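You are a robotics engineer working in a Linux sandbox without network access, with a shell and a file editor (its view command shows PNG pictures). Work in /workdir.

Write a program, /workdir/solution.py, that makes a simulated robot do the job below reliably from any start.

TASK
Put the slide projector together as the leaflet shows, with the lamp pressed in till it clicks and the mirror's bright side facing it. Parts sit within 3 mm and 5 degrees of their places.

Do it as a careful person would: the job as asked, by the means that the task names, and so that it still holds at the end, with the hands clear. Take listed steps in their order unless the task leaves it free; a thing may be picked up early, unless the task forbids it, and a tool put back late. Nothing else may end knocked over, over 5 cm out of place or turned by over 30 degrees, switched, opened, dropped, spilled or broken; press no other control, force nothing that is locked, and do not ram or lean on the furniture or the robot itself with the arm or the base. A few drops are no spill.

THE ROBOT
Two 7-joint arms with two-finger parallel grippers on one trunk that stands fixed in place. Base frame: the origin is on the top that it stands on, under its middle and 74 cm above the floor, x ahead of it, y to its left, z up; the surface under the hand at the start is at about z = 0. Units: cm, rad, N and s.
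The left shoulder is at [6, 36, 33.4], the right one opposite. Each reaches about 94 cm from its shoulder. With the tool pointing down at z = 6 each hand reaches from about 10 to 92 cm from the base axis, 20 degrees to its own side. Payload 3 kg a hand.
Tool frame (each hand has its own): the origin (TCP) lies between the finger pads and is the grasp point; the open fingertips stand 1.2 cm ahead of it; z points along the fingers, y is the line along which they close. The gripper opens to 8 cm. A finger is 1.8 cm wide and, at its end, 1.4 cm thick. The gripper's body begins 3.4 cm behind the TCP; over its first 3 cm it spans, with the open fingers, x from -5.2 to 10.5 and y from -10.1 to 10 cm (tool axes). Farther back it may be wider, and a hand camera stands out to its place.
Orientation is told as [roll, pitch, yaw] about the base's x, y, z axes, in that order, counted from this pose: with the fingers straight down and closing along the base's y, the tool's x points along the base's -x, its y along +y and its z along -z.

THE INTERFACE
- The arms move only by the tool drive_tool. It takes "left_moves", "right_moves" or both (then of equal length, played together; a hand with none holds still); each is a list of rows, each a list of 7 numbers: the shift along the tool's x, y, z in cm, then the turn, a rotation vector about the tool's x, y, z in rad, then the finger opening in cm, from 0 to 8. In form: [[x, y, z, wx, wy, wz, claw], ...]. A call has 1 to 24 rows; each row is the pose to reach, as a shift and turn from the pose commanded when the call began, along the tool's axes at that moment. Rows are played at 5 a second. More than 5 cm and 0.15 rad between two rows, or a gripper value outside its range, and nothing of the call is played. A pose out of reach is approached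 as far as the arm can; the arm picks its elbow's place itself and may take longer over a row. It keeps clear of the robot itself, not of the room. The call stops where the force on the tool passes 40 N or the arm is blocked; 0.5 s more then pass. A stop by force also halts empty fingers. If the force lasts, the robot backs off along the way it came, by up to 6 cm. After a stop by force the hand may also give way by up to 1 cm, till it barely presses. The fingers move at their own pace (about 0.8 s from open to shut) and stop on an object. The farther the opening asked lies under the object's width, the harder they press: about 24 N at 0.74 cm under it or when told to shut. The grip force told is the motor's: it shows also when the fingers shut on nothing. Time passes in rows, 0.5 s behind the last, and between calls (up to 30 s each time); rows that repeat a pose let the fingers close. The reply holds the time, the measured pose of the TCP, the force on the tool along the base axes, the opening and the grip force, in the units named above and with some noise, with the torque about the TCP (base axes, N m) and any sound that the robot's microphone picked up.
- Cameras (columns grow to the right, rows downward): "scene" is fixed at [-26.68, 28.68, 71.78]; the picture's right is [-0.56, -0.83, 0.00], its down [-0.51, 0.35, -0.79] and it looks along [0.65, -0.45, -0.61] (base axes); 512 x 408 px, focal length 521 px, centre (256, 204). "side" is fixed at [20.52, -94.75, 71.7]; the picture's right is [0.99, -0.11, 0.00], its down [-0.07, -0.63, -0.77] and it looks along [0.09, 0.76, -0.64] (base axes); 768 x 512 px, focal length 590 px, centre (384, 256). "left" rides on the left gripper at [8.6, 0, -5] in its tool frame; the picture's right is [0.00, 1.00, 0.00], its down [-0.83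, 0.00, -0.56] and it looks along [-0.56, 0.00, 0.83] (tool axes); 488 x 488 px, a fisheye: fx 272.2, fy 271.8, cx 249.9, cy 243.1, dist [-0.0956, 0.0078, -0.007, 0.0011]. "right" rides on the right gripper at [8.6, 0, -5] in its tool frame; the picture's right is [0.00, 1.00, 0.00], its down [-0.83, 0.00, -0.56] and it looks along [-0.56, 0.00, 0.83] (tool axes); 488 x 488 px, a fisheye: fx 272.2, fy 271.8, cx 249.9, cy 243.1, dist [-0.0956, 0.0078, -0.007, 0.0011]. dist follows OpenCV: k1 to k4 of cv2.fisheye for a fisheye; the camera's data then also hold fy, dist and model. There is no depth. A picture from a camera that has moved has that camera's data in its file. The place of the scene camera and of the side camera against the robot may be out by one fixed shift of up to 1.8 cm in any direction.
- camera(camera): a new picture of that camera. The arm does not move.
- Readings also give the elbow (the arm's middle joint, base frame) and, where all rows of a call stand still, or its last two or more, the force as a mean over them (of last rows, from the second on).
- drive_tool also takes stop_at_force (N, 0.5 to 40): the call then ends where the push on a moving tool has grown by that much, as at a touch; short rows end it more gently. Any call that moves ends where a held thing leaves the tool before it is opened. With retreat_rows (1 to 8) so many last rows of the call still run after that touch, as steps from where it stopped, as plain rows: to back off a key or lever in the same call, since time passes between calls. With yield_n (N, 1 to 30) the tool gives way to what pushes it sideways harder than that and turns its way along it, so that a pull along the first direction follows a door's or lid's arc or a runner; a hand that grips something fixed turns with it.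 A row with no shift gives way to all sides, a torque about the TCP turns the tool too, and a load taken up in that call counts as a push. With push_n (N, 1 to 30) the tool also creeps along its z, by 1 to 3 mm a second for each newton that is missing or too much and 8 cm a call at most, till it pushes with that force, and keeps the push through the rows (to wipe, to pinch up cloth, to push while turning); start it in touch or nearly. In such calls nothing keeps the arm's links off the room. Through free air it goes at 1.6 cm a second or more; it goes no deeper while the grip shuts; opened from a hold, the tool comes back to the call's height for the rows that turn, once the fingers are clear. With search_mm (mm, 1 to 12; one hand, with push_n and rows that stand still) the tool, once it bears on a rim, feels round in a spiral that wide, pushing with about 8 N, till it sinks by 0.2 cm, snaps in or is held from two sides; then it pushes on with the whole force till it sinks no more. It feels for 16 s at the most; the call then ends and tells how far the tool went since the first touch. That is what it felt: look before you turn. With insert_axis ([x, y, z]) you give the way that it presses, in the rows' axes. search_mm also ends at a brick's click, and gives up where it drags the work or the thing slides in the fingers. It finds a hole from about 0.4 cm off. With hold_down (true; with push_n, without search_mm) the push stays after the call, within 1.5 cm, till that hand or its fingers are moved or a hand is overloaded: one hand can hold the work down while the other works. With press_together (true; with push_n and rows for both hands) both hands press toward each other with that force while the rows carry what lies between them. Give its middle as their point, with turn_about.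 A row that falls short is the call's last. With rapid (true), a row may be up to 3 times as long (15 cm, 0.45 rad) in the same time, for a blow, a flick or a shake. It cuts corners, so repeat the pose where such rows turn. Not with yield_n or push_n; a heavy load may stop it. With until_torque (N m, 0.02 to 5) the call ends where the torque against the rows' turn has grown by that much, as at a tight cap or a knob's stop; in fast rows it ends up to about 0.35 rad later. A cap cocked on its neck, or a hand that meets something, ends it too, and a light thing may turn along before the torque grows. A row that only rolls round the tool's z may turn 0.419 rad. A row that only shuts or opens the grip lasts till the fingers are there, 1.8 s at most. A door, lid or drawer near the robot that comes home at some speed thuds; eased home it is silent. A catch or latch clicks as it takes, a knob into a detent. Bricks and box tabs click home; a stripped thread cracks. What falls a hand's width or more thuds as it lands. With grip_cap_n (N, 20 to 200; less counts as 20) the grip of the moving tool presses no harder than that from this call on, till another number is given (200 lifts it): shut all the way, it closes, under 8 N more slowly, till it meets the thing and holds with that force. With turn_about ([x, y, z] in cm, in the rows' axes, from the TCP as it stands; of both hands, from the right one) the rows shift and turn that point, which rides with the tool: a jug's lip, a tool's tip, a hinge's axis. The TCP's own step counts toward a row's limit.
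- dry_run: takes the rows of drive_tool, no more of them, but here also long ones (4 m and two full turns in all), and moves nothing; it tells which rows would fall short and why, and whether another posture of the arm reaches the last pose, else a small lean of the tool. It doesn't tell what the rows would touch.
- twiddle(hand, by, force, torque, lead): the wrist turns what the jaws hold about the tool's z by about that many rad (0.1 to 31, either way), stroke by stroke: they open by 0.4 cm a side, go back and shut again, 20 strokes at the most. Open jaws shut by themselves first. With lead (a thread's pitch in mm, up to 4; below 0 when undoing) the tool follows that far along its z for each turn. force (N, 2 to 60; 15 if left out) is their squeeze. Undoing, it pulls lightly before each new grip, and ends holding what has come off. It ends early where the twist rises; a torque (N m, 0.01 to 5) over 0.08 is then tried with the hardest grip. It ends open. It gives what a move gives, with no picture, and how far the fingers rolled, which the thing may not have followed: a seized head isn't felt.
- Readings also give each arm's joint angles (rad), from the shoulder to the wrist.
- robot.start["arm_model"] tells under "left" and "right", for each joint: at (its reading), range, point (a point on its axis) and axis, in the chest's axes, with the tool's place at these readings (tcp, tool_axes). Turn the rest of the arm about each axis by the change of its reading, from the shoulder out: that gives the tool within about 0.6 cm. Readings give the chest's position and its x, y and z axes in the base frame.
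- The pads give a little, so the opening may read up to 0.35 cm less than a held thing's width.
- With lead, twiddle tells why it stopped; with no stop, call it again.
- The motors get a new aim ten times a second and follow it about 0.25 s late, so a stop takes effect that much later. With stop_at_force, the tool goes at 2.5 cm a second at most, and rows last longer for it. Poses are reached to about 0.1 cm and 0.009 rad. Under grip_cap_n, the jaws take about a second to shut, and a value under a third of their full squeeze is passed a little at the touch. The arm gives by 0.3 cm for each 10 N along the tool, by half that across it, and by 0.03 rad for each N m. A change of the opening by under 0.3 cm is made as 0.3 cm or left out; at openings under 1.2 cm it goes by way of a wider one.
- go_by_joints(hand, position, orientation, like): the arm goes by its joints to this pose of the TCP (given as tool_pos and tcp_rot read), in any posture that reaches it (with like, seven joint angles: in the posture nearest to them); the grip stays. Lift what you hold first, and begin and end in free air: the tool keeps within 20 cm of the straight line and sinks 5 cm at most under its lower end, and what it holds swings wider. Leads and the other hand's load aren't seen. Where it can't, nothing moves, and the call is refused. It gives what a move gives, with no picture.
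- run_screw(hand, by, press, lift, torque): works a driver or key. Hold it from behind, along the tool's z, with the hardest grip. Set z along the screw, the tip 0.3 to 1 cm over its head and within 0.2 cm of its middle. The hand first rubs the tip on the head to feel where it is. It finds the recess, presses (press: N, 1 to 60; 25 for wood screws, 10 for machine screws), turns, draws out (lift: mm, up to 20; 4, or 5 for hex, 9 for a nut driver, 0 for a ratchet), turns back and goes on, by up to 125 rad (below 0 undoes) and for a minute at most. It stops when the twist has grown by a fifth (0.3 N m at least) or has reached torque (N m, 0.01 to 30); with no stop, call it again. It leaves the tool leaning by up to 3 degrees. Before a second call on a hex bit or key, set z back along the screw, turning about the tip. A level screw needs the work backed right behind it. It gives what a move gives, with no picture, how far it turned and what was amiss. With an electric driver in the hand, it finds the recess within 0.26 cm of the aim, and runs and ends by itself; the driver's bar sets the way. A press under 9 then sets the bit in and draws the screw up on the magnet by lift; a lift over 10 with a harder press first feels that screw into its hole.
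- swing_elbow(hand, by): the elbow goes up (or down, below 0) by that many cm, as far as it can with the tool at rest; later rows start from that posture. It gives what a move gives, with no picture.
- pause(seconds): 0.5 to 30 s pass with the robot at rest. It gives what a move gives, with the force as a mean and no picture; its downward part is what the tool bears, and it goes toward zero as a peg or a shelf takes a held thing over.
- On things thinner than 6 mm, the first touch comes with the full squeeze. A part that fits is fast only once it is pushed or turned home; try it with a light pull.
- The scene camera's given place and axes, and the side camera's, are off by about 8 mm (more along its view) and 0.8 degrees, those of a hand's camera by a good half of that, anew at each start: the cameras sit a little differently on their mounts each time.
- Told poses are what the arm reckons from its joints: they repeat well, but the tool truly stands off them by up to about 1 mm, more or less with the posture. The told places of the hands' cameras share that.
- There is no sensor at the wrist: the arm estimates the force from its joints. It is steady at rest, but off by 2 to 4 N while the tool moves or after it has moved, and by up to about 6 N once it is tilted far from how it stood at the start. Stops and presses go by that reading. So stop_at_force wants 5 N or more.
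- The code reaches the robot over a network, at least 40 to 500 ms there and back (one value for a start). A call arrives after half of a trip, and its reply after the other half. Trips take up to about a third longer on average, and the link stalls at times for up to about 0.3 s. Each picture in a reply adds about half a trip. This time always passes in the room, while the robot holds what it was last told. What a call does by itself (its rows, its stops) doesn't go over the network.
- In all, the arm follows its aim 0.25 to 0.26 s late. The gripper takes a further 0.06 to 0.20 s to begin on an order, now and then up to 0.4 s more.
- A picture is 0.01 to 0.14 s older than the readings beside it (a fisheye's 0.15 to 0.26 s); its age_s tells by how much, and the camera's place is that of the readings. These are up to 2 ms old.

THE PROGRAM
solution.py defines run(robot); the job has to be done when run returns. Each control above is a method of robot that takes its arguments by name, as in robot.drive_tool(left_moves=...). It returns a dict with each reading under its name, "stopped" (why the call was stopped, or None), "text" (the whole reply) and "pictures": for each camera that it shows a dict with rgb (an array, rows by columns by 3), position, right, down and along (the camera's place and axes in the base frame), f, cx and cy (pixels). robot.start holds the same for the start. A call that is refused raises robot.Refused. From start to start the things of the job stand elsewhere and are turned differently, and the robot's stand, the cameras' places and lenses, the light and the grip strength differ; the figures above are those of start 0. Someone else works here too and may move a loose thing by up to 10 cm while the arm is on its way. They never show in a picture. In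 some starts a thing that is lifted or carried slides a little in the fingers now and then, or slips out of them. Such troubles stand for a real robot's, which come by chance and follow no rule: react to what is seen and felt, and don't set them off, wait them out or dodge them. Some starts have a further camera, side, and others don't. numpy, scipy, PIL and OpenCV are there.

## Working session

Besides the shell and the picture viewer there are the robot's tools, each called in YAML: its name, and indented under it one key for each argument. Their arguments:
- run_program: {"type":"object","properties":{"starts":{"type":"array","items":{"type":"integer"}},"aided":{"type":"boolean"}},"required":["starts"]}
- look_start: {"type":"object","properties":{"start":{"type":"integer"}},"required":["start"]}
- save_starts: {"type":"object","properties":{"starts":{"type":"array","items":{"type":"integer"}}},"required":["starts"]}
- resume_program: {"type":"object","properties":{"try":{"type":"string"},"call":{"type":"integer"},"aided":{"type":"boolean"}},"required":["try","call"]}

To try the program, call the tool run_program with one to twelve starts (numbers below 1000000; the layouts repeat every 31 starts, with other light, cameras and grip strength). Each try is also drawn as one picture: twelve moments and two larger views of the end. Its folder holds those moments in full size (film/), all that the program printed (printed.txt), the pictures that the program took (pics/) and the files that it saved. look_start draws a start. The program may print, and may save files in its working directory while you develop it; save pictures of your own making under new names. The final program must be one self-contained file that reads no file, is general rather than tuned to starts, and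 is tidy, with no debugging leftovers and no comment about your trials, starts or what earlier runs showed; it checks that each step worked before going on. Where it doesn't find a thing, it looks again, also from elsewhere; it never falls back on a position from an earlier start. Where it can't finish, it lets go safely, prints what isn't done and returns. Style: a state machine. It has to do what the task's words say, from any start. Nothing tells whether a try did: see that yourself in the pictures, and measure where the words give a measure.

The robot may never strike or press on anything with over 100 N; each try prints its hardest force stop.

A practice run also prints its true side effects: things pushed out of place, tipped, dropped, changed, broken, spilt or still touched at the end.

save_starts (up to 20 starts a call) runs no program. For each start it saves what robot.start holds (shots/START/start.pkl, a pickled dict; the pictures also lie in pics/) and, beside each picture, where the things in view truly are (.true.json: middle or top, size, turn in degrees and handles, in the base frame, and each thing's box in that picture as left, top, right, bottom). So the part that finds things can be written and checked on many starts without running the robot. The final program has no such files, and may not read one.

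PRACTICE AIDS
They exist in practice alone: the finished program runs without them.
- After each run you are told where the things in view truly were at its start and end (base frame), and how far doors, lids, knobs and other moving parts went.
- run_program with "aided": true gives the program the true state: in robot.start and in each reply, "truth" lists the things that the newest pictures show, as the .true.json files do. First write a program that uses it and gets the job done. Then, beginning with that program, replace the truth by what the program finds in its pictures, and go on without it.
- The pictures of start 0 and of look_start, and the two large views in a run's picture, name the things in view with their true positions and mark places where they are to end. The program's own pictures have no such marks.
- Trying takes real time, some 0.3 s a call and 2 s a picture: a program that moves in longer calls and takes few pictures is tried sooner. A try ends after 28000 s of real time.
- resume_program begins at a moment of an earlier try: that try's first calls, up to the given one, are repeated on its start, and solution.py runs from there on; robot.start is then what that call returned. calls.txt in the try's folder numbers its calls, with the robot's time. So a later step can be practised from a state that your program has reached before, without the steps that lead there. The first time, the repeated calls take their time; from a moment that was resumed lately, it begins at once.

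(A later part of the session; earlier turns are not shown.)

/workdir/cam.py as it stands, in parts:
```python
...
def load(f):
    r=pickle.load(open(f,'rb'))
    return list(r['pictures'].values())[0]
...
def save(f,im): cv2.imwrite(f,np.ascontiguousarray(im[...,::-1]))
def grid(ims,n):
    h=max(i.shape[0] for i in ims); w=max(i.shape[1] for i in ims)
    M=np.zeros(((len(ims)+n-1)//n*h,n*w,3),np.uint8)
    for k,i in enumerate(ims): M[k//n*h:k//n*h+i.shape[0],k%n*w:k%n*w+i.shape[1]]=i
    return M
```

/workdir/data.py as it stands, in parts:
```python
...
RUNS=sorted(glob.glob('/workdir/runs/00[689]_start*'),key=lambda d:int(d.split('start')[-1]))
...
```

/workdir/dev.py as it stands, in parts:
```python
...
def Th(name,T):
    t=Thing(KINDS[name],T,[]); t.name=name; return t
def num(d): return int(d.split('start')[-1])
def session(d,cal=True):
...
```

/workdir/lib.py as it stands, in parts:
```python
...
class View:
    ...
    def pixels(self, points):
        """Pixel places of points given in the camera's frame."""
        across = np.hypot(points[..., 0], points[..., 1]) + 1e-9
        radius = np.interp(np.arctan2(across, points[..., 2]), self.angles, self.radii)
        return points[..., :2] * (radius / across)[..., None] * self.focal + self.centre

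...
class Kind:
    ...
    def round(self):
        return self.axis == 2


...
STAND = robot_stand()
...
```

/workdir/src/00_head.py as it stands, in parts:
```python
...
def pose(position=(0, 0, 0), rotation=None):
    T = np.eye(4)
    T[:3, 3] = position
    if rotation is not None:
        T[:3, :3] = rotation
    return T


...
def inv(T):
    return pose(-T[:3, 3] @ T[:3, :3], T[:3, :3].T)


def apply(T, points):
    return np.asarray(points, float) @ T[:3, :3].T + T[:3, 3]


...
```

```bash
cd /workdir && cat src/25_things.py src/30_arm.py
```

```text
# --------------------------------------------------------------------------
# The kit: what its parts look like, how they rest and where they can be held
# --------------------------------------------------------------------------

ALONG_X = turn(EY, math.pi / 2)
HALF_TURN = turn(EZ, math.pi)
SPINS = [turn(EZ, k * math.tau / 24) for k in range(24)]

Grasp = collections.namedtuple('Grasp', 'pose width cost')


@dataclasses.dataclass(eq=False)
class Kind:
    name: str
    shape: Shape
    solid: tuple                # boxes to keep clear of
    colour: str                 # the colour that gives it away ...
    span: float                 # ... within this distance of its origin
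    girth: float                # the size of its finest feature
    rests: tuple = (np.eye(4),)
    play: tuple = (0.05, 0.003, 0.003)  # how far height and tilt may differ from a rest
    axis: int = 0               # its axis that points the way it is turned
    twins: tuple = (np.eye(4),)  # turns that leave it the same
    grasps: tuple = ()
    rise: float = 0.0           # the height from which it is lowered into its place

    @property
    def round(self):
        return self.axis == 2


@dataclasses.dataclass(eq=False)
class Thing:
    kind: Kind
    pose: np.ndarray
    views: list
    fitted: bool = False

    @property
    def solid(self):
        return moved(self.pose, self.kind.solid)


def holds(point, approach, closing, width, cost):
    """The two grasps, half a turn apart, that come in along approach and close along closing."""
    return [Grasp(frame(point, approach, s * np.cross(closing, approach)), width, cost) for s in (1, -1)]


def leaning(angle):
    return np.array([math.sin(angle), 0, -math.cos(angle)])


def round_holds(heights, angles, width, beyond):
    """Grasps across a round body; the fingertips reach so far beyond its axis."""
    grasps = []
    for (height, cost), angle in itertools.product(heights, np.radians(angles)):
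        back = max(0, 1.2 * math.sin(angle) + 0.9 * abs(math.cos(angle)) - beyond)
        grasps += holds((-back, 0, height), leaning(angle), EY, width, cost)
    return grasps


def plate(name, colour, thickness, twins=(np.eye(4), HALF_TURN)):
    t = thickness / 2
    shape = Shape(block(colour, -t, t, -2.8, 2.8, -3, 2.8), block(colour, -t, t, -1.2, 1.2, 2.7, 4),
                  drum(None, -t - 0.03, t + 0.03, 2.25, at=ALONG_X))
    grasps = [grasp for angle in (0, 0.3, -0.3, 0.6, -0.6)
              for grasp in holds((0, 0, 2), leaning(angle), EY, 5.6, 2 * abs(angle))]
    return Kind(name, shape, boxes((-t, t, -2.8, 2.8, -3, 2.8), (-t, t, -1.2, 1.2, 2.8, 4)), colour, 3.5, 3.2,
                rests=(shift(z=3.7),), play=(0.3, 0.04, 0.04), twins=twins, grasps=grasps, rise=8.5)


def lamp():
    shape = Shape(drum('brass', -3.32, -1.52, 0.95), drum('grey', -1.52, -1, 0.95, 1.13), drum('grey', -1, 2.3, 1.13),
                  drum('black', 2.3, 2.95, 1.21, 1.11), drum('black', 2.95, 3.33, 1.11, 0.45), step=0.25)
    grasps = round_holds(((1.2, 0), (0.4, 0.2), (1.8, 0.3)), (0, 25, 40, 45, 55, 63, 68, 78, 90, 110, 130), 2.6, 0.9)
    return Kind('lamp', shape, boxes((-1.25, 1.25, -1.25, 1.25, -1.3, 3.35), (-0.9, 0.9, -0.9, 0.9, -3.35, -1.3)),
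                'brass', 3.5, 2.6, rests=(shift(z=1.3) @ ALONG_X,), play=(0.5, 0.12, 0.12), axis=2, twins=SPINS,
                grasps=grasps, rise=6.0)


def barrel():
    shape = Shape(drum('black', -3.35, 1.7, 1.76), drum('grey', -1.5, -0.74, 2.05), drum('grey', 1.7, 3.38, 2.13),
                  drum(None, 3.38, 3.41, 1.8), step=0.25)
    angles = (45, 60, 75, 90, 105, 120, 135)
    grasps = round_holds(((2.6, 0),), angles, 4.3, 1.2) + round_holds(((0.5, 0),), angles, 3.5, 1.2)
    grasps += holds((0, 0, 0), EX, EZ, 6.8, 0.5)
    return Kind('lens barrel', shape, boxes((-2.1, 2.1, -2.1, 2.1, -3.4, 3.4)), 'black', 2.0, 3.6,
                rests=(shift(z=2.15) @ ALONG_X,), play=(0.5, 0.12, 0.12), axis=2, twins=SPINS, grasps=grasps, rise=7.0)


def hood():
    shape = Shape(block('cream', -8.54, 8.54, -3.48, 3.48, -3.9, 3.75), drum('black', 3.75, 5.95, 1.7, at=shift(-3.7)),
                  drum(None, 8.5, 8.57, 1.9, at=shift(z=-0.9) @ ALONG_X))
    grasps = [grasp for x, angle in itertools.product((0, 2), (0, 0.3, -0.3, 0.55, -0.55))
              for grasp in holds((x, 0, 2.95), leaning(angle), EY, 7.0, 0.3 * x + 2 * abs(angle))]
    grasps += [Grasp(shift(-3.7) @ spin @ frame((0, 0, 5.5), leaning(angle), EX), 3.4, 2.5 + 2 * abs(angle))
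               for spin, angle in itertools.product(SPINS[::2], (0, 0.35, -0.35))]
    return Kind('hood', shape, boxes((-8.55, 8.55, -3.5, 3.5, -3.9, 3.8), (-5.4, -2, -1.7, 1.7, 3.8, 6.2)), 'black',
                5.0, 5.0, rests=(shift(z=3.9),), play=(0.6, 0.12, 0.12), grasps=grasps, rise=8.5)


def bed():
    fittings = [(x0, x1, s * 2.3, s * 3.2, 2.3, 5) for x0, x1 in ((-13.1, 3.3), (5.1, 7.3)) for s in (-1, 1)]
    fittings += [(9.25, 13, -2.35, 2.35, 2.3, 3.6), (9.25, 13, -2.35, -1.8, 2.3, 5.7), (9.25, 13, 1.8, 2.35, 2.3, 5.7)]
    shape = Shape(block('grey', -15.5, 15.5, -5.5, 5.5, 0, 2.1), block('grey', -15.5, 15.5, -5.5, 5.5, 2.1, 2.4, 0.3),
                  drum('grey', 2.3, 3.3, 1.6, at=shift(-8.6)),
                  *(block('grey', -13.04, 3.24, y - 0.15, y + 0.15, 2.3, 4.7) for y in (-3.02, 3.02)),
                  *(block(None, *span[:2], *sorted(span[2:4]), *span[4:]) for span in fittings[2:]), step=0.5)
    solid = boxes((-15.5, 15.5, -5.5, 5.5, 0, 2.4), (-10.2, -7, -1.6, 1.6, 2.4, 3.4), *fittings)
    return Kind('bed', shape, solid, 'grey', 2.0, 8.0)


def board(name, half_width, *fittings):
    shape = Shape(block('board', -half_width, half_width, -15, 15, 0, 0.8),
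                  block('grey', -4.5, 4.5, -14.85, -13.65, 0.7, 0.83), step=0.7)
    return Kind(name, shape, boxes((-half_width, half_width, -15, 15, 0, 0.8), *fittings), 'board', 6.0, 8.0, axis=1)


def leaflet():
    colour, corners = block('grey', 0, 0.1, -21, 21, 0, 29.7)
    solid = moved(turn(EY, 0.47), boxes((0, 14, -21.3, 21.3, -0.3, 30)))
    return Kind('leaflet', Shape((colour, apply(turn(EY, 0.47), corners)), step=1.0), solid, 'grey', 4.0, 12.0)


LEAFLET, BED, LAMP, HOOD, BARREL = leaflet(), bed(), lamp(), hood(), barrel()
MIRROR = plate('mirror', 'blue', 0.8, twins=(np.eye(4),))
CONDENSER = plate('condenser', 'black', 1.2)
FILTER = plate('heat filter', 'green', 0.6)
CARRIER = plate('slide carrier', 'red', 0.9)
HOOD_BOARD = board('hood board', 10, (-2.6, 1.5, -9.6, -4.6, 0, 3.4))
GLASS_BOARD = board('glass board', 8, (-5.5, -2.5, -10.5, -7.5, 0, 1.8),
                    *((x - 1.4, x + 1.4, y - 2.25, y + 2.25, 0, 2.2)
                      for x, y in ((4, -9), (4, 0), (4, 9), (-4, 0), (-4, 9))))

# The leaflet's steps: each part and its place in the bed's frame, whose x is the light's way.
STEPS = [(LAMP, shift(-8.6, 0, 5.75)),
         (MIRROR, shift(-12.2, 0, 5.4)),
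         (CONDENSER, shift(-4.8, 0, 5.4)),
         (CONDENSER, shift(2.2, 0, 5.4)),
         (FILTER, shift(-1.3, 0, 5.4)),
         (HOOD, shift(-4.9, 0, 6.3)),
         (CARRIER, shift(6.2, 0, 5.4)),
         (BARREL, shift(11.78, 0, 5.4) @ ALONG_X)]


def squared(kind, T):
    """The same pose of a round part, with its x axis pointing down as far as it can."""
    return frame(T[:3, 3], T[:3, 2], -EZ if abs(T[2, 2]) < 0.9 else EX) if kind.round else T


def misfit(kind, A, B):
    """Distance and angle between two poses of a part, its symmetry aside."""
    if kind.round:
        return gap(A, B)[0], math.acos(np.clip(A[:3, 2] @ B[:3, 2], -1, 1))
    return min((gap(A @ twin, B) for twin in kind.twins), key=lambda pair: pair[1])


# --------------------------------------------------------------------------
# Moving an arm
# --------------------------------------------------------------------------

class Trouble(Exception):
    """A step went wrong; the job looks again and goes on."""


class Stuck(Exception):
    """The job can't be finished."""


def robot_stand():
    """The arms' feet and the mast between them."""
    solids = [boxes((-13, 9.5, -5.5, 5.5, 0, 12)),
              moved(shift(1, 0, 8) @ turn(EY, -0.205), boxes((-3, 3, -2.5, 2.5, 0, 100)))]
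    for y in (-36, 36):
        solids.append(boxes((-10, 6, y - 9.6, y + 9.6, 0, 4), (-8, 6, y - 7.5, y + 7.5, 4, 14)))
        solids += [moved(flat(6, y, 0, k * math.pi / 4), boxes((-7.3, 7.3, -3.1, 3.1, 0, 14))) for k in range(4)]
    return joined(solids)


STAND = robot_stand()
OPEN_HAND = hand_solid(8)
TABLE = boxes((-50, 120, -130, 80, -10, 0))
# The room around the table is not surveyed, so the arms stay within these bounds.
FENCE = joined([boxes((-90, 130, 47.5, 70, 0, 150), (-90, -34, -130, 70, 0, 150),
                      (-90, 130, -130, -100, 0, 150), (88, 130, -130, 70, 0, 150))])
PARKED = {'left': np.array([0.1, -0.45, 0.25, 2.1, 0.0, 1.45, 0.0]),
          'right': np.array([-0.5, -0.75, 0.0, 2.25, 0.0, 1.6, -0.5])}


class Arm:
    """One arm: its readings, its camera, and moves that keep clear of what is known."""

    def __init__(self, robot, side):
        self.robot, self.side = robot, side
        self.chain = Chain(side, robot.start)
        self.other = None
        self.opening = 8.0
        self.held, self.grip = None, None
        self.mount, self.wood = np.eye(4), WOOD
        self.read(robot.start)
        self.aim = self.tool

    def read(self, reply):
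        get = lambda name: np.array(reply[f'{self.side}_{name}'], float)
        self.tool = pose(get('tool_pos'), Rotation.from_euler('xyz', get('tcp_rot')).as_matrix()) @ TOOL_DOWN
        self.joints, self.force = get('joint angles'), get('wrist_force')
        self.width = float(get('grip_width'))
        self.reply = reply

    # Planning

    def solid(self, opening=None):
        """The hand and its load, in the tool frame."""
        load = [moved(self.grip, self.held.kind.solid)] if self.held else []
        return joined([hand_solid(self.width if opening is None else opening)] + load)

    def in_sight(self):
        """The parts of the robot that may stand in the way of this hand's camera."""
        hand = joined([moved(self.tool, hand_solid(self.width)), moved(self.other.tool, self.other.solid()), STAND])
        balls = np.concatenate([self.chain.balls(self.joints)[:4], self.other.chain.balls(self.other.joints)])
        radii = np.r_[ARM_BALLS[:4, 4], ARM_BALLS[:, 4]]
        return joined([hand, (np.array([pose(ball) for ball in balls]), 0.9 * np.outer(radii, [1, 1, 1]))])

    def room(self, q, obstacles, solid=None, other=None):
        """Clearance of each posture, the other arm parked or as given; with a solid, the hand's too."""
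        q = np.atleast_2d(q)
        other = PARKED[self.other.side] if other is None else other
        balls, others, radii = self.chain.balls(q), self.other.chain.balls(other), ARM_BALLS[:, 4]
        around = joined([obstacles, STAND, TABLE, FENCE, moved(self.other.chain.tool(other), OPEN_HAND)])
        gaps = (point_gaps(balls[:, 5:], around) - radii[5:]).min(1)
        apart = np.linalg.norm(balls[:, 4:, None] - others, axis=-1) - radii[4:, None] - radii
        gaps = np.minimum(gaps, apart.min((1, 2)) - 2)
        apart = np.linalg.norm(balls[:, 15:, None] - balls[:, None, :7], axis=-1) - radii[15:, None] - radii[:7]
        gaps = np.minimum(gaps, apart.min((1, 2)))
        tools = self.chain.tool(q)
        near = np.concatenate([balls[:, :8], np.broadcast_to(others, balls.shape)], 1)
        near = (near - tools[:, None, :3, 3]) @ tools[:, :3, :3]
        gaps = np.minimum(gaps, (point_gaps(near, solid or OPEN_HAND) - np.r_[radii[:8], radii + 2]).min(1))
        return np.minimum(gaps, box_gaps(tools, solid, around)) if solid else gaps

    def strain(self, q, near=None):
        """How awkward postures are: near a limit, twisted, stretched, or far from another."""
        slack = np.minimum(q - self.chain.low, self.chain.high - q)
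        cost = (np.maximum(0.4 - slack, 0) ** 2).sum(-1) * 12 + 0.35 * q[..., 2] ** 2 + 0.1 * q[..., 4] ** 2
        cost += 0.3 * np.maximum(np.abs(q[..., 0]) - 1.3, 0) ** 2 + 4 * np.maximum(1.1 - q[..., 3], 0) ** 2
        return cost if near is None else cost + 0.08 * ((q - near) ** 2).sum(-1)

    def ease(self, T, near=None):
        """The least strain at a tool pose, whatever is in the way."""
        return self.strain(self.chain.postures(T, 80), near).min(initial=math.inf)

    def posture_for(self, T, obstacles, near=None, solid=None):
        """(cost, posture) of the easiest clear posture at a tool pose, or None."""
        q = self.chain.postures(T)
        q = q[(self.chain.slack(q) > 0.06) & (q[:, 3] > 0.75)]
        if not len(q):
            return None
        cost = self.strain(q, near)
        order = np.argsort(cost)
        order = order[np.unique((np.linspace(0, 1, 20) ** 2 * (len(order) - 1)).astype(int))]
        gaps = self.room(q[order], obstacles, solid)
        cost = np.where(gaps > 1.0, cost[order] + 0.4 * np.maximum(3.5 - gaps, 0), np.inf)
        best = np.argmin(cost)
        return (cost[best], q[order[best]]) if np.isfinite(cost[best]) else None

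    def viewpoint(self, target, distance, obstacles, dislike=lambda camera: 0):
        """(cost, posture) that shows a point to the hand's camera from above, or None."""
        options = []
        for yaw, lean, roll, (scale, high) in itertools.product(
                np.arange(14) * math.tau / 14, (-0.15, 0.15, 0.45, 0.75), (0, -0.35, 0.35), ((1, 0.2), (1.35, 0.3))):
            ray = scale * distance * np.array([0, -math.sin(high), math.cos(high)])
            T = pose(target) @ turn(EZ, yaw) @ turn(EY, lean) @ turn(EX, roll) @ TOOL_DOWN
            T = T @ pose(-apply(HAND_CAMERA, ray))
            camera = T @ HAND_CAMERA
            slant = 1 - unit(camera[:3, 3] - target)[2]
            options.append((dislike(camera) + 3 * (scale - 1) + 0.3 * abs(roll) + 3 * slant + (1 + camera[2, 2]), T))

        def weigh(T):
            sight = np.linspace(target, (T @ HAND_CAMERA)[:3, 3], 12)[3:]
            clear = point_gaps(sight, STAND).min() > 1
            return clear and self.posture_for(T, obstacles, self.joints, self.solid())

        return cheapest(options, weigh, lambda T: self.ease(T, self.joints), 10)

    def route(self, goal, obstacles):
        """Way points in joint space to a posture (two random trees, then short cuts)."""
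        solid, other = self.solid(), self.other.joints
        margin = min(2.0, self.room([self.joints, goal], obstacles, solid, other).min() - 0.25)

        def free(a, b):
            steps = np.linspace(0, 1, 2 + int(np.abs(b - a).max() / 0.035))[:, None]
            return all(self.room(a + part * (b - a), obstacles, solid, other).min() > margin
                       for part in (steps[len(steps) // 2::8], steps))

        if free(self.joints, goal):
            return [goal]
        random = np.random.default_rng(0)
        trees = [[(self.joints, None)], [(goal, None)]]
        for k in range(500):
            side = k % 2
            middle = (self.joints, goal)[side] + random.uniform(0, 0.6) * (goal - self.joints) * (1 - 2 * side)
            spread = 0.08 + k / 350
            sample = middle + spread * (random.normal(size=7) + [0, -1.5, 0, -0.5, 0, 1, 0])
            sample = np.clip(sample, self.chain.low + 0.1, self.chain.high - 0.1)
            nodes = [min(tree, key=lambda node: np.linalg.norm(node[0] - sample)) for tree in trees]
            if not free(nodes[side][0], sample):
                continue
            trees[side].append((sample, nodes[side]))
            if free(sample, nodes[1 - side][0]):
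                path = [sample]
                for end, node in zip((0, 1), nodes):
                    while node:
                        path.insert(end * len(path), node[0])
                        node = node[1]
                short, at = [], 0
                while at < len(path) - 1:
                    at = next(n for n in range(len(path) - 1, at, -1) if n == at + 1 or free(path[at], path[n]))
                    short.append(path[at])
                return short
        raise Trouble(f'the {self.side} arm finds no clear way')

    # Acting

    def travel(self, goal, obstacles):
        """Go by the joints to a posture."""
        for point in self.route(goal, obstacles):
            begin = self.joints
            count = math.ceil((np.abs(point - begin) / [0.9, 0.9, 0.9, 0.9, 1.2, 1.2, 2.4]).max())
            for k in range(1, count + 1):
                self.go_by_joints(begin + (point - begin) * k / count)

    def go_by_joints(self, q):
        T = self.chain.tool(q)
        angles = Rotation.from_matrix((T @ TOOL_DOWN)[:3, :3]).as_euler('xyz')
        try:
            self.read(self.robot.go_by_joints(hand=self.side, position=T[:3, 3].tolist(),
                                              orientation=angles.tolist(), like=q.tolist()))
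        except self.robot.Refused as refusal:
            raise Trouble(f'the {self.side} arm refuses a move: {refusal}') from None
        self.aim = T
        if self.reply['stopped'] or gap(T, self.tool)[0] > 1:
            self.aim = self.tool
            raise Trouble(f'the {self.side} arm was stopped: {self.reply["stopped"]}')

    def drive(self, goal, opening=None, step=3.0, rest=0, **options):
        """Move the tool straight to a pose; tell whether it got there."""
        if opening is not None:
            self.opening = float(opening)
        while True:
            x = untwist(inv(self.aim) @ goal)
            count = max(1, math.ceil(max(np.linalg.norm(x[:3]) / step, np.linalg.norm(x[3:]) / 0.12)))
            rows = [(x * min(k, count) / count).tolist() + [self.opening] for k in range(1, count + rest + 1)][:24]
            self.read(self.robot.drive_tool(**{f'{self.side}_moves': rows}, **options))
            self.aim = self.aim @ twist(np.array(rows[-1][:6]))
            if self.reply['stopped'] or gap(self.aim, self.tool)[0] > 1:
                self.aim = self.tool
                return False
            if count <= 24:
                return True

    def look(self):
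        """A picture from the hand's camera, taken at rest."""
        self.drive(self.aim)
        picture = self.robot.camera(camera=self.side)['pictures'][self.side]
        return View(self, picture)
```

```bash
cd /workdir && cat src/35_plan.py p1.py dev.py data.py
```

```text
# --------------------------------------------------------------------------
# Choosing an arm, a grasp and the ways in and out
# --------------------------------------------------------------------------

Way = collections.namedtuple('Way', 'posture poses')
Move = collections.namedtuple('Move', 'arm grasp opening take put target')


class Planner:
    """Plans how to bring one part from a pose to one of some targets."""

    def __init__(self, arms, kind, obstacles):
        self.arms, self.kind, self.obstacles = arms, kind, obstacles
        self.around = joined([obstacles, STAND, TABLE, FENCE])
        body = tuple(part[6:] for part in hand_solid(0))
        gaps = box_gaps(np.array([grasp.pose for grasp in kind.grasps]), body, kind.solid)
        self.grasps = [grasp for grasp, room in zip(kind.grasps, gaps) if room > 0.2]
        self.puts = {}

    def crowding(self, tools, opening):
        """The cost of how near the hand comes to things at each pose; inf where it can't be."""
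        cost = np.full(len(tools), np.inf)
        hand = hand_solid(opening)
        index = np.flatnonzero(tools[:, 2, 2] < -0.25)
        fingers = box_gaps(tools[index], tuple(part[:6] for part in hand), self.around, 0.6)
        index, fingers = index[fingers > 0.15], fingers[fingers > 0.15]
        body = box_gaps(tools[index], tuple(part[6:] for part in hand), self.around, 1.5)
        cost[index] = np.where(body > 0.3, 2 * np.maximum(0.35 - fingers, 0) + 1.2 * (1.5 - body) ** 2, np.inf)
        return cost

    def way(self, arm, T, opening, rise, slants, load=None):
        """(cost, way) for the tool to come down to T from a clear posture above, or None."""
        posture = arm.posture_for(T, self.obstacles)
        if posture is None:
            return None
        hand = hand_solid(opening)
        for slant in slants:
            poses = [shift(z=2) @ T, pose(2 * EZ + (rise - 2) * unit((1 - slant) * EZ - slant * T[:3, 2])) @ T]
            path = arm.chain.follow(posture[1], poses)
            if path is None or arm.chain.slack(path).min() < 0.05 or arm.room(path, self.obstacles).min() < 0.7:
                continue
            gaps = box_gaps(arm.chain.tool(path), hand, self.around)
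            if gaps.min() > 0.2 and arm.room(path[-1], self.obstacles, joined([hand] + (load or []))).min() > 0.7:
                return posture[0] + arm.strain(path[-1]) + 0.3 * slant, Way(path[-1], [*poses[::-1], T])
        return None

    def put(self, arm, grasp, targets):
        """(cost, (way, target)) for the best of the targets, each given with a cost, or None."""
        key = arm.side, id(grasp), id(targets)
        if key not in self.puts:
            poses = np.array([target @ twin for _, target in targets for twin in self.kind.twins])
            opening = min(8, grasp.width + 1)
            costs = np.repeat([cost for cost, _ in targets], len(self.kind.twins))
            costs = costs + self.crowding(poses @ grasp.pose, opening) + 0.6 * (1 + (poses @ grasp.pose)[:, 2, 2])
            load = [moved(inv(grasp.pose), self.kind.solid)]

            def weigh(target):
                way = self.way(arm, target @ grasp.pose, opening, self.kind.rise, (0,), load)
                return way and (way[0], (way[1], target))

            self.puts[key] = cheapest(zip(costs, poses), weigh, lambda target: arm.ease(target @ grasp.pose), 4)
        return self.puts[key]

    def move(self, T, targets, patience=25):
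        """(cost, move) from the part's pose T, or None."""
        spins = self.kind.twins if self.kind.round else [np.eye(4)]
        options = []
        for width, spare in itertools.product({grasp.width for grasp in self.grasps}, (1.8, 0.9)):
            pairs = [(grasp, spin) for grasp in self.grasps if grasp.width == width for spin in spins]
            tools = np.array([T @ spin @ grasp.pose for grasp, spin in pairs])
            opening = min(8, width + spare)
            costs = self.crowding(tools, opening) + (spare < 1) * 0.8 + 4 * tools[:, 2, 1] ** 2
            options += [(cost + grasp.cost + 0.6 * (1 + tool[2, 2]), (arm, grasp, opening, tool))
                        for cost, (grasp, _), tool in zip(costs, pairs, tools) for arm in self.arms]

        def weigh(option):
            arm, grasp, opening, tool = option
            put = self.put(arm, grasp, targets)
            take = put and self.way(arm, tool, opening, 8.0, (0, 0.5, 1), [moved(inv(grasp.pose), self.kind.solid)])
            return take and (take[0] + put[0], Move(arm, grasp, opening, take[1], *put[1]))

        return cheapest(options, weigh, lambda option: option[0].ease(option[3]), patience)

    def relay(self, T, targets, spots):
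        """(cost, move) that lays the part down on a spot from where it can reach a target, or None."""
        stops = []
        for spot, yaw in itertools.product(spots, np.arange(8) * math.tau / 8):
            rest = flat(*spot, yaw) @ self.kind.rests[0]
            if box_gaps(rest[None], self.kind.solid, self.obstacles)[0] > 2:
                onward = self.move(rest, targets, 4)
                if onward:
                    stops.append((onward[0], rest))
        return self.move(T, sorted(stops, key=lambda stop: stop[0])[:10]) if stops else None


from dev import *
import sys
FIT=pickle.load(open('fit.pkl','rb'))
def spots_for(obs,bed,n=4):
    g=np.array([(x,y,0) for x in np.arange(16,58,2.) for y in np.arange(-70,36,2.)]); r=point_gaps(g+[0,0,1],joined([obs,STAND,FENCE]))
    sc=np.minimum(r,12)-.1*np.linalg.norm(g-bed[:3,3],axis=1); out=[]
    for k in range(n):
        i=np.argmax(sc); out.append(g[i]); sc[np.linalg.norm(g-g[i],axis=1)<14]=-99
    return out
def desc(m):
    g=m.grasp.pose; T=m.take.poses[-1]; P=m.put.poses[-1]
    return '%s w%.1f a%3.0f%s take tilt%2.0f put tilt%2.0f'%(m.arm.side[0],m.grasp.width,math.degrees(math.acos(-g[2,2])),'c' if g[2,0]>0.01 else 'b',math.degrees(math.acos(min(1,-T[2,2]))),math.degrees(math.acos(min(1,-P[2,2]))))
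if __name__=='__main__':
  for d in RUNS[int(sys.argv[1])::2]:
    fr=FR(num(d)); A=[Arm(fr,k) for k in('left','right')]; A[0].other,A[1].other=A[1],A[0]
    TT=[Th(n,P) for n,P in FIT[num(d)]]; bed=[t for t in TT if t.kind is BED][0].pose; o=[]
    for kind,goal in STEPS:
        th=[t for t in TT if t.kind is kind and not t.fitted][0]; obs=joined(t.solid for t in TT if t is not th); t0=time.time()
        pl=Planner(A,kind,obs); tg=[(0,bed@goal)]; T=squared(kind,th.pose); m=pl.move(T,tg); s='%.1f %s'%(m[0],desc(m[1])) if m else 'none'
        if not m or m[0]>8:
            m2=pl.relay(T,tg,spots_for(obs,bed)); s+=' | relay '+('%.1f %s %s'%(m2[0],desc(m2[1]),m2[1].target[:2,3]) if m2 else 'NONE')
        if kind in(LAMP,HOOD,BARREL) or not m or m[0]>3: o.append('%s: %s (%.0fs)'%(kind.name[:6],s,time.time()-t0))
        th.pose=bed@goal; th.fitted=True
    print(num(d),';  '.join(o),flush=True)
import lib as S, pickle, numpy as np, cv2, math, time
from lib import *
from data import *
from cam import save, grid
np.set_printoptions(precision=3,suppress=True,linewidth=200)
class FR:
    def __init__(s,n): s.start=pickle.load(open(f'/workdir/shots/{n%31}/start.pkl','rb'))
KINDS=dict(bed=BED,leaflet=LEAFLET,lamp=LAMP,hood=HOOD,barrel=BARREL,mirror=MIRROR,condenser=CONDENSER,filter=FILTER,carrier=CARRIER,hood_board=HOOD_BOARD,glass_board=GLASS_BOARD)
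SHAPES={k:v.shape for k,v in KINDS.items()}
def Th(name,T):
    t=Thing(KINDS[name],T,[]); t.name=name; return t
def num(d): return int(d.split('start')[-1])
def session(d,cal=True):
    fr=FR(num(d)); A={k:Arm(fr,k) for k in('left','right')}; A['left'].other,A['right'].other=A['right'],A['left']
    V=[]
    for r in views(d):
        a=A[r['side']]; a.tool,a.joints,a.width=r['tool'],r['q'],r['width']; a.other.joints=r['oq']; a.other.tool=a.other.chain.tool(r['oq'])
        v=View(a,r['pic']); v.tag=r['tag']; v.side=r['side']; V.append(v)
    if cal:
        M=pickle.load(open('/workdir/mounts.pkl','rb'))[num(d)]
        for k in A: A[k].mount=M[k]
    return A,V
NAMES={'lamp mirror':'mirror','condenser lens':'condenser','heat filter':'filter','slide carrier':'carrier','lens barrel':'barrel','lamp hood':'hood','projector lamp':'lamp','projector leaflet':'leaflet','projector hood board':'hood_board','projector glass board':'glass_board','projector bed':'bed'}
def true_things(d):
    out=[]
    for n,ts in truth(d).items():
        if n not in NAMES: continue
        for t in ts:
            k=NAMES[n]; c=t['centre']; y=math.radians(t['yaw'])
            if k in('bed','hood_board','glass_board'): T=flat(c[0],c[1],0,y)
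            elif k=='leaflet': T=flat(c[0],c[1],0,y+math.pi/2)@shift(-9.65)
            elif k=='hood': T=flat(c[0],c[1],c[2]-1.15,y)
            elif k in('barrel','lamp'): T=flat(*c,y)@turn(EY,math.pi/2)
            else: T=flat(c[0],c[1],c[2]-.5,y)
            th=Th(k,T); th.t=t; out.append(th)
    return out
def overlay(v,items,scale=2,crop=None,reach=0):
    im=cv2.resize(v.rgb.clip(0,255).astype(np.uint8),None,fx=scale,fy=scale,interpolation=cv2.INTER_CUBIC)
    for th in items:
        P,px,ac,col=v.outline(th.kind.shape,th.pose,[o for o in items if o is not th])
        for p in px: cv2.circle(im,tuple((((p+.5)*scale-.5)*16).astype(int)),12,(0,255,255),-1,cv2.LINE_AA,4)
        if reach and len(px):
            off,cl=v.find_edges(px,ac,col,reach)
            for p,c in zip(px+off[:,None]*ac,cl):
                if c>.1: cv2.circle(im,tuple((((p+.5)*scale-.5)*16).astype(int)),12,(255,0,int(255*c)),-1,cv2.LINE_AA,4)
    if crop is not None:
        u=(v.pixels(apply(inv(v.pose),crop[0]))*scale).astype(int); r=crop[1]*scale
        im=cv2.copyMakeBorder(im,r,r,r,r,0); u=u.clip(0,488*scale); im=im[u[1]:u[1]+2*r,u[0]:u[0]+2*r]
    return np.ascontiguousarray(im)
import glob,pickle,re
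RUNS=sorted(glob.glob('/workdir/runs/00[689]_start*'),key=lambda d:int(d.split('start')[-1]))
def views(d,*tags):
    out=[]
    for f in sorted(glob.glob(d+'/v*.pkl')):
        tag=f.split('_')[-1][:-4]
        if tags and tag not in tags: continue
        r=pickle.load(open(f,'rb')); r['tag']=tag; r['file']=f; out.append(r)
    return out
def truth(d):
    T={}
    for t in views(d)[-1]['truth']: T.setdefault(t['name'],[]).append(t)
    return T
```

View /workdir/start0/pics/000_scene.png

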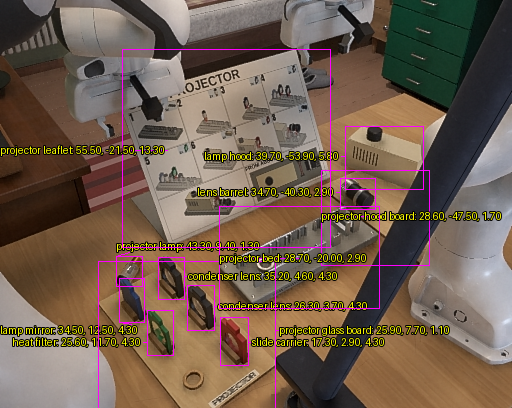

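```bash
cd /workdir && cat mk.sh sheet.py cam.py && cat exp4.py && ls runs | head -50 && cat c1.py c3.py
```

```text
#!/bin/bash
cd /workdir; cat src/*.py > lib.py; if [ -n "$1" ]; then cat lib.py $1 > solution.py; else cp lib.py solution.py; fi
import sys,glob,pickle
from cam import *
d=sys.argv[1]; fs=sorted(glob.glob(d+'/v*.pkl'))
if len(sys.argv)>2: fs=[f for f in fs if any(k in f.split('/')[-1] for k in sys.argv[2:])]
ims=[]
for f in fs:
    r=pickle.load(open(f,'rb')); im=r['pic']['rgb'].copy(); cv2.putText(im,f.split('/')[-1][:-4],(5,18),0,.6,(255,255,0),2); ims.append(im)
save('view/sheet.png',grid(ims,4))
import numpy as np, cv2, pickle
def load(f):
    r=pickle.load(open(f,'rb'))
    return list(r['pictures'].values())[0]
def axes(c): return np.array([c['right'],c['down'],c['along']],float)
def project(c,P):
    Q=(np.asarray(P,float)-c['position'])@axes(c).T
    if c.get('model')=='fisheye':
        r=np.hypot(Q[...,0],Q[...,1])+1e-9; th=np.arctan2(r,Q[...,2]); k=c['dist']; t2=th*th
        d=th*(1+t2*(k[0]+t2*(k[1]+t2*(k[2]+t2*k[3]))))
        return np.stack([c['f']*d*Q[...,0]/r+c['cx'],c['fy']*d*Q[...,1]/r+c['cy']],-1)
    return np.stack([c['f']*Q[...,0]/Q[...,2]+c['cx'],c['f']*Q[...,1]/Q[...,2]+c['cy']],-1)
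def ray(c,uv):
    uv=np.asarray(uv,float)
    x=(uv[...,0]-c['cx'])/c['f']; y=(uv[...,1]-c['cy'])/c.get('fy',c['f'])
    if c.get('model')=='fisheye':
        d=np.hypot(x,y)+1e-9; th=d.copy(); k=c['dist']
        for _ in range(20):
            t2=th*th; th=d/(1+t2*(k[0]+t2*(k[1]+t2*(k[2]+t2*k[3]))))
        v=np.stack([np.sin(th)*x/d,np.sin(th)*y/d,np.cos(th)],-1)
    else:
        v=np.stack([x,y,np.ones_like(x)],-1); v/=np.linalg.norm(v,axis=-1,keepdims=True)
    return v@axes(c)
def rectify(c,o,u,v,w,h,res):
    a,b=np.meshgrid((np.arange(int(w*res))+.5)/res,(np.arange(int(h*res))+.5)/res)
    P=np.array(o)+a[...,None]*np.array(u)+b[...,None]*np.array(v)
    m=project(c,P).astype(np.float32)
    return cv2.remap(c['rgb'],m[...,0],m[...,1],cv2.INTER_CUBIC)
def pinhole(c,target,fov,size=700,up=(0,0,1)):
    a=np.array(target,float)-c['position']; a/=np.linalg.norm(a)
    r=np.cross(a,up); r/=np.linalg.norm(r); d=np.cross(a,r)
    f=size/2/np.tan(np.radians(fov/2))
    x,y=np.meshgrid(np.arange(size)-size/2,np.arange(size)-size/2)
    P=c['position']+a+x[...,None]/f*r+y[...,None]/f*d
    m=project(c,P).astype(np.float32)
    return cv2.remap(c['rgb'],m[...,0],m[...,1],cv2.INTER_CUBIC)
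def save(f,im): cv2.imwrite(f,np.ascontiguousarray(im[...,::-1]))
def grid(ims,n):
    h=max(i.shape[0] for i in ims); w=max(i.shape[1] for i in ims)
    M=np.zeros(((len(ims)+n-1)//n*h,n*w,3),np.uint8)
    for k,i in enumerate(ims): M[k//n*h:k//n*h+i.shape[0],k%n*w:k%n*w+i.shape[1]]=i
    return M
import pickle
np.set_printoptions(precision=3,suppress=True,linewidth=200)
def View(arm,pic):
    global N
    pickle.dump(dict(pic=pic,side=arm.side,tool=arm.tool,q=arm.joints,oq=arm.other.joints,width=arm.width,truth=list(TRUTH.values())),open(f'v{N:02d}_{TAG}.pkl','wb')); N+=1
LOG=open('log.txt','w'); N=0; TAG=''; TRUTH={}
class Spy:
    def __init__(s,r): s.r=r; s.start=r.start; s.Refused=r.Refused; s.note(r.start)
    def note(s,rep):
        for t in rep.get('truth',[]):
            if 'size' in t:
                k=t['name']
                if k=='condenser lens' and k in TRUTH and np.linalg.norm(np.subtract(TRUTH[k]['centre'],t['centre']))>4: k+='2'
                if k in TRUTH and np.linalg.norm(np.subtract(TRUTH[k]['centre'],t['centre']))>.5: print('MOVED',k,TRUTH[k],t)
                TRUTH[k]=t
    def __getattr__(s,n):
        def f(**kw):
            rep=getattr(s.r,n)(**kw); s.note(rep); return rep
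        return f
def viewpose(target,dist,yaw,lean,roll=0,high=.2):
    R=turn(EZ,yaw)@turn(EY,lean)@turn(EX,roll)@TOOL_DOWN
    return pose(target)@R@pose(-apply(HAND_CAMERA,dist*np.array([0,-math.sin(high),math.cos(high)])))
def run(robot):
    global TAG
    robot=Spy(robot)
    L,R=Arm(robot,'left'),Arm(robot,'right'); L.other,R.other=R,L
    for a in (L,R): a.drive(shift(0,0,max(0,37-a.tool[2,3]))@a.aim,step=4.5)
    obs=boxes((-20,80,-100,50,0,12),(36,80,-60,20,0,28))
    def view(a,target,dist,opts):
        best=[]
        for k,o in enumerate(opts):
            p=a.posture_for(viewpose(target,dist,*o),obs,a.joints,a.solid())
            if p: best.append((p[1]+.15*k,p[0],o))
        for c,q,o in sorted(best,key=lambda b:b[0])[:2]:
            try: a.travel(q,obs)
            except Trouble as e: print('TROUBLE',e,a.joints,q); continue
            a.look(); return
        print('no view',a.side,TAG,target)
    R.travel(PARKED['right'],obs)
    TAG='survey'
    for tg,yaw in (((33,18,0),-.4),((33,-6,0),-.4)): view(L,tg,44,[(yaw,.4),(yaw,.3),(yaw,.2)])
    L.travel(PARKED['left'],obs)
    for tg,yaw in (((33,-56,0),0),((33,-30,0),0)): view(R,tg,44,[(yaw,.4),(yaw,.3),(yaw,.2)])
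    bed=np.array(TRUTH['projector bed']['centre']); lf=TRUTH['projector leaflet']
    obs=joined([boxes((-20,80,-100,50,0,11.5)),moved(flat(*lf['centre'][:2],0,math.radians(lf['yaw']+90))@shift(-9.65,0,0)@turn(EY,.47),boxes((-.5,15,-21.5,21.5,0,30.2)))])
    import time
    def go(a,target,dist,dislike):
        t0=time.process_time(); qs=a.viewpoints(np.array(target,float),dist,obs,dislike); t0=time.process_time()-t0
        for q in qs:
            try: a.travel(q,obs)
            except Trouble as e: print('TROUBLE',e,a.joints,q); continue
            LOG.write(f'{a.side} {TAG} {a.joints} {abs(a.joints-q).max():.2f} {t0:.1f}\n'); LOG.flush(); a.look(); return a.tool@HAND_CAMERA
        print('no view',a.side,TAG,target)
    def calib(a):
        seen=[]
        for k in range(3):
            c=go(a,bed,22,lambda C: sum(4*max(0,1.4-gap(C,S)[1])**2 for S in seen)+2*(1+C[2,2])+3*(1-unit(C[:3,3]-bed)[2]))
            if c is not None: seen.append(c)
    def close(a,c,dist=19):
        seen=[]; c=np.array(c,float)
        for k in range(2):
            C=go(a,c,dist,lambda C: sum(8*max(0,.7-np.linalg.norm(unit(C[:3,3]-c)-unit(S[:3,3]-c)))**2 for S in seen)+3*(1-unit(C[:3,3]-c)[2]))
            if C is not None: seen.append(C)
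    TAG='bed'; calib(R)
    for TAG,n in (('hood','lamp hood'),('barrel','lens barrel')):
        if n in TRUTH: close(R,TRUTH[n]['centre'])
        else: print('NOT SEEN',n)
    R.travel(PARKED['right'],obs)
    TAG='bed'; calib(L)
    TAG='lamp'
    if 'projector lamp' in TRUTH: close(L,TRUTH['projector lamp']['centre'])
    else: print('NOT SEEN lamp')
    TAG='plates'; close(L,bed+[0,27,1],22)
003_start0
004_start0
005_start0
006_start2
007_start6
007_start9
008_start0
008_start1
008_start6
008_start9
009_start10
009_start12
009_start14
009_start15
009_start17
009_start18
009_start20
009_start3
009_start4
009_start5
009_start7
009_start8
from dev import *
M={};E=[]
for d in RUNS:
    A,V=session(d,False); TT=true_things(d); bed=[t for t in TT if t.name=='bed'][0]; M[num(d)]={}; o=''
    oth=[t for t in TT if t.name in('hood','leaflet')]
    for k in A:
        vs=[v for v in V if v.side==k and v.tag=='bed']; t0=time.time()
        T,q=refine(SHAPES['bed'],bed.pose,vs,oth,[1,1,.01,.001,.001,.1],reaches=(14,10,6,4),calibrate=True)
        vs=[v for v in V if v.side==k and v.tag in('bed','survey')]
        A[k].mount=A[k].mount
        T,q=refine(SHAPES['bed'],T,vs,oth,[1,1,.01,.001,.001,.1],reaches=(4,2.5,1.5,1.5),calibrate=True)
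        M[num(d)][k]=A[k].mount; E.append(untwist(inv(bed.pose)@T)[[0,1,5]])
        o+=' %s q %.2f %s %s'%(k[0],q,E[-1],untwist(A[k].mount)[[2,5]])
    print(num(d),o)
print(np.mean(E,0),np.std(E,0))
pickle.dump(M,open('mounts.pkl','wb'))
d=RUNS[3];A,V=session(d);TT=[t for t in true_things(d) if t.name not in('lamp',)]
save('view/sheet.png',grid([overlay(v,TT,2,reach=2.5) for v in V if v.tag=='bed'][2:4]+[overlay(v,TT,2,reach=2.5) for v in V if v.tag in('plates','hood')][1:3],2))
from dev import *
import sys
class KK:
    def __init__(s,name,colour,girth,length,axis,play,rests): s.name=name;s.shape=SHAPES[name];s.colour=colour;s.girth=girth;s.length=length;s.axis=axis;s.play=play;s.rests=rests
FL=(.05,.003,.003); LO=(.4,.12,.12)
KS=[KK('leaflet','grey',12,8,0,FL,[np.eye(4)]),KK('bed','grey',8,4,0,FL,[np.eye(4)]),KK('hood','black',5,10,0,LO,[shift(z=4.5)]),
KK('hood_board','board',8,12,1,FL,[np.eye(4)]),KK('glass_board','board',8,8,1,FL,[np.eye(4)])]+[KK(n,c,3.2,7,0,(.2,.04,.04),[shift(z=3.8)]) for n,c in(('mirror','blue'),('filter','green'),('carrier','red'),('condenser','black'),('condenser','black'))]+[KK('barrel','black',3.6,4,2,LO,[shift(z=2.5)@ALONG_X]),KK('lamp','brass',2.6,7,2,LO,[shift(z=1.6)@ALONG_X])]
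FIT=pickle.load(open('fit.pkl','rb'))
for d in RUNS[int(sys.argv[1])::2]:
    A,V=session(d); vs=[v for v in V if v.tag=='survey']; found=[]; o=''; t0=time.time()
    for k in KS:
        m=Matcher(k.shape,vs,found); T,merit=m.search(k,k.rests,(4,72,-76,36))
        if T is None: o+=f' {k.name}:NONE'; continue
        F=[P for n,P in FIT[num(d)] if n==k.name]
        if F:
            P=min(F,key=lambda P:gap(P,T)[0]); c=T[:3,k.axis]@P[:3,k.axis]; 
            if k.name not in('bed','leaflet','hood','lamp','barrel'): c=abs(c)
            e,a=gap(P,T)[0],math.degrees(math.acos(min(1,c))); o+=' %s %.2f'%(k.name[:2]+k.name[-1],merit)+('(%.1f %.0f)'%(e,a) if e>.3 or a>4 else '')
        found.append(Th(k.name,T))
    print(num(d),o,'%.0fs'%(time.time()-t0),flush=True)
```

```bash
cd /workdir && cat > top.py <<'E'
from dev import *
import sys
FIT=pickle.load(open('fit.pkl','rb'))
def topview(TT,extra=(),S=5,title=''):
    im=np.full((84*S,125*S,3),255,np.uint8)
    P=lambda p:np.column_stack([(48-p[:,1])*S,(74-p[:,0])*S]).astype(np.int32)
    def draw(sol,col,w=1):
        for F,h in zip(*sol):
            c=apply(F,np.array(list(itertools.product((-1,1),repeat=3)))*h); c=c[c[:,2]<35]
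            if len(c): cv2.polylines(im,[cv2.convexHull(P(c))],True,col,w,cv2.LINE_AA)
    draw(STAND,(120,120,120))
    for t in TT:
        col={'lamp':(255,140,0),'lens barrel':(0,0,0),'mirror':(0,0,255),'heat filter':(0,160,0),'slide carrier':(255,0,0)}.get(t.kind.name,(90,60,20))
        draw(t.solid,col)
        if t.kind.round: cv2.circle(im,tuple(P(apply(t.pose,[[0,0,3]]))[0]),3,(255,0,255),-1)
    for s in extra: draw(s,(0,200,200))
    cv2.putText(im,title,(5,18),0,.6,(0,0,0),2)
    return im
if __name__=='__main__':
    save('view/sheet.png',grid([topview([Th(n,P) for n,P in FIT[int(k)]],title=k) for k in sys.argv[1:]],3))
E
./mk.sh; python3 top.py 0 3 4 9 14 15 18 2 5
```

```text
(no output)
```

View /workdir/view/sheet.png

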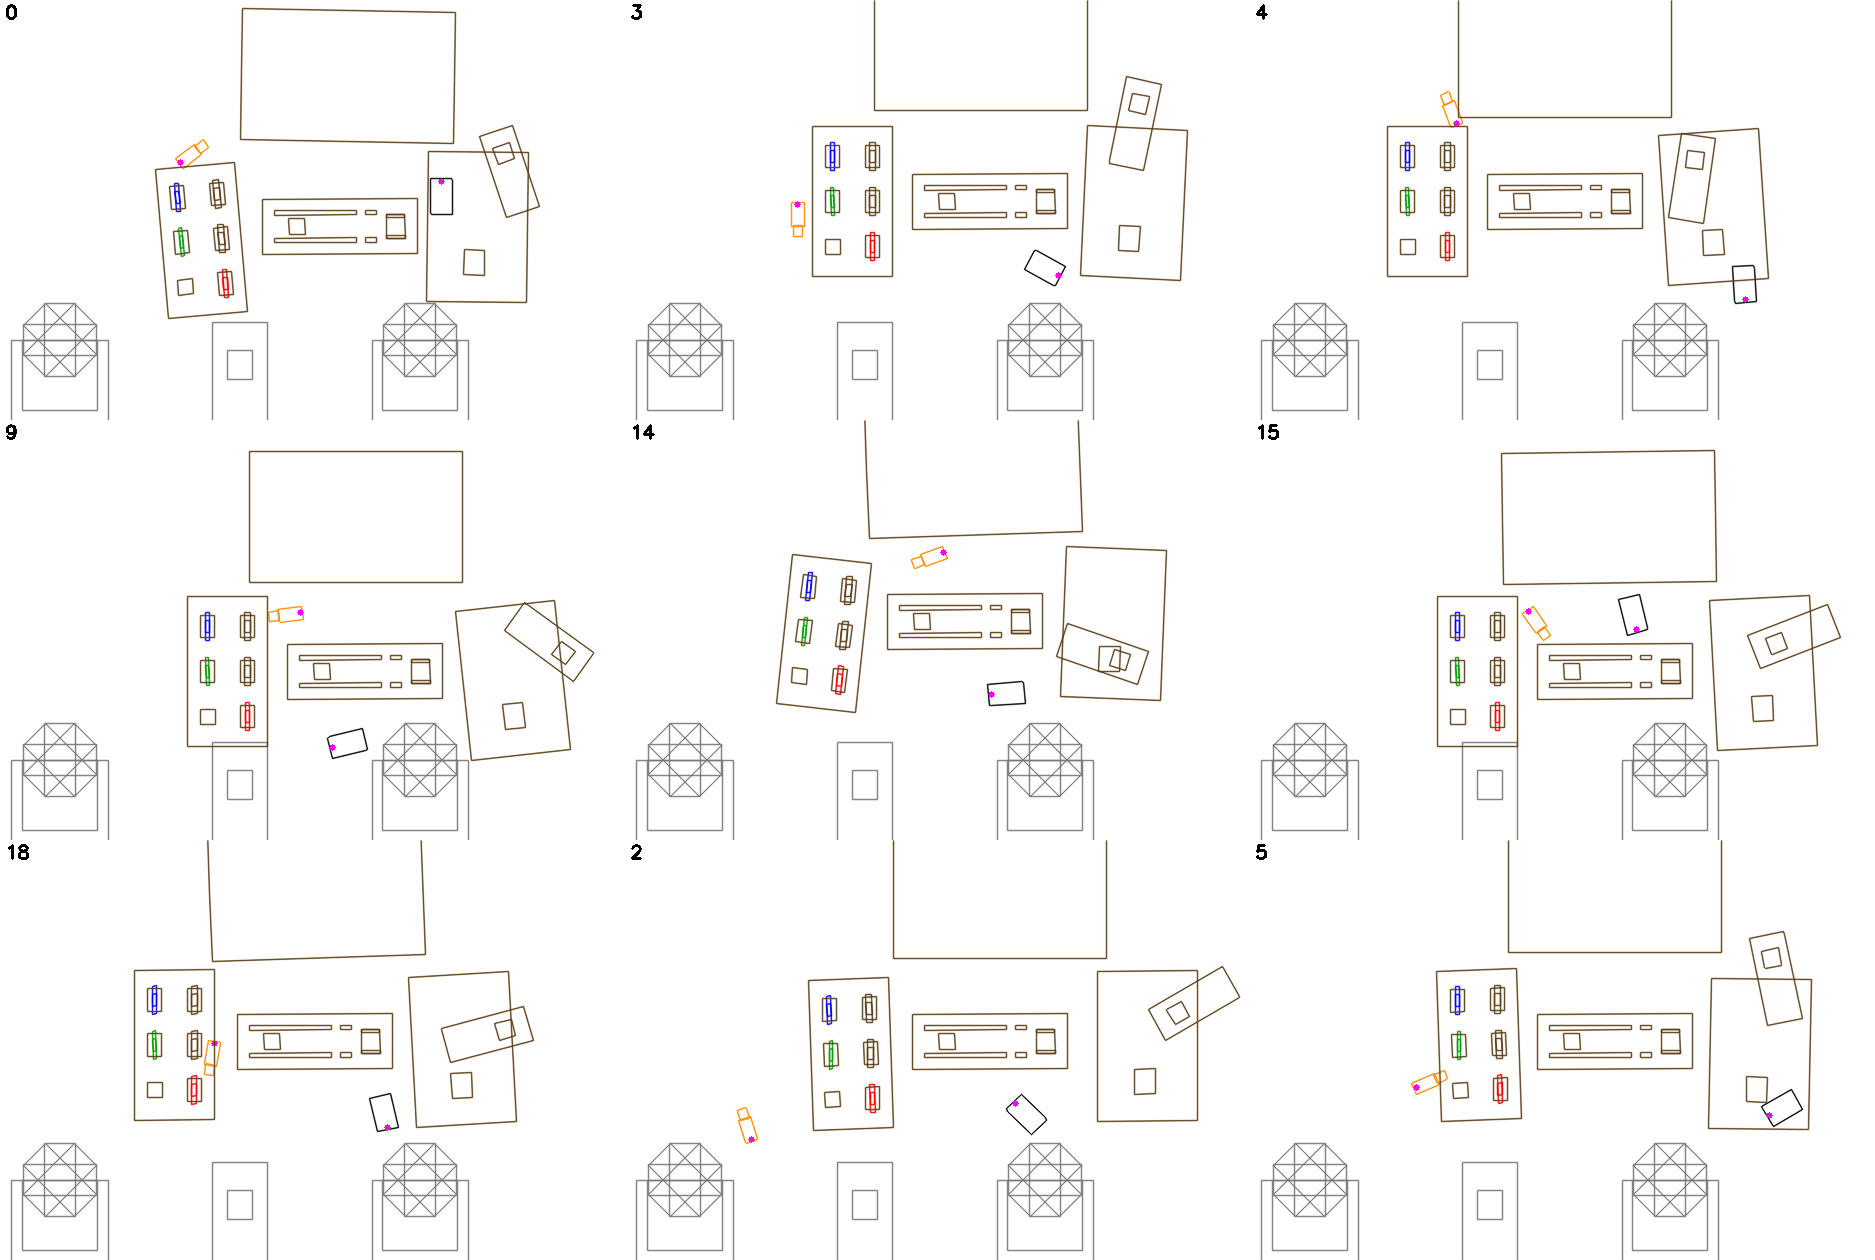

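```bash
cd /workdir && cat > st.py <<'E'
from dev import *
import sys
def wire(im,v,sol,scale,col=(0,255,255)):
    for F,h in zip(*sol):
        C=np.array(list(itertools.product((-1,1),repeat=3)))
        for a,b in itertools.combinations(C,2):
            if abs(a-b).sum()==2:
                P=apply(inv(v.pose)@F,np.linspace(a*h,b*h,40)); ok=(P[:,2]>0.45*np.linalg.norm(P,axis=1))
                if ok.sum()>1: cv2.polylines(im,[(((v.pixels(P[ok])+.5)*scale-.5)*16).astype(np.int32)],False,col,1,cv2.LINE_AA,4)
    return im
if __name__=='__main__':
  tg=np.array(eval(sys.argv[1]),float); c=[]
  for d in RUNS:
    if num(d) not in (9,15,0,2,3,18): continue
    A,V=session(d)
    for v in V:
        p=apply(inv(v.pose),tg); a=math.acos(p[2]/np.linalg.norm(p))
        if a<.75: c.append((np.linalg.norm(p)+8*a,v,num(d)))
  c.sort(key=lambda x:x[0]); ims=[]
  for _,v,n in c[:6]:
    im=cv2.resize((255*(v.rgb/255)**.6).clip(0,255).astype(np.uint8),None,fx=1.35,fy=1.35,interpolation=cv2.INTER_CUBIC); wire(im,v,STAND,1.35); cv2.putText(im,'%d %s'%(n,v.pose[:3,3].round()),(5,18),0,.6,(255,255,0),2); ims.append(im)
  save('view/sheet.png',grid(ims,3))
E
OMP_NUM_THREADS=1 python3 st.py "(5,0,5)"
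```

```text
(no output)
```

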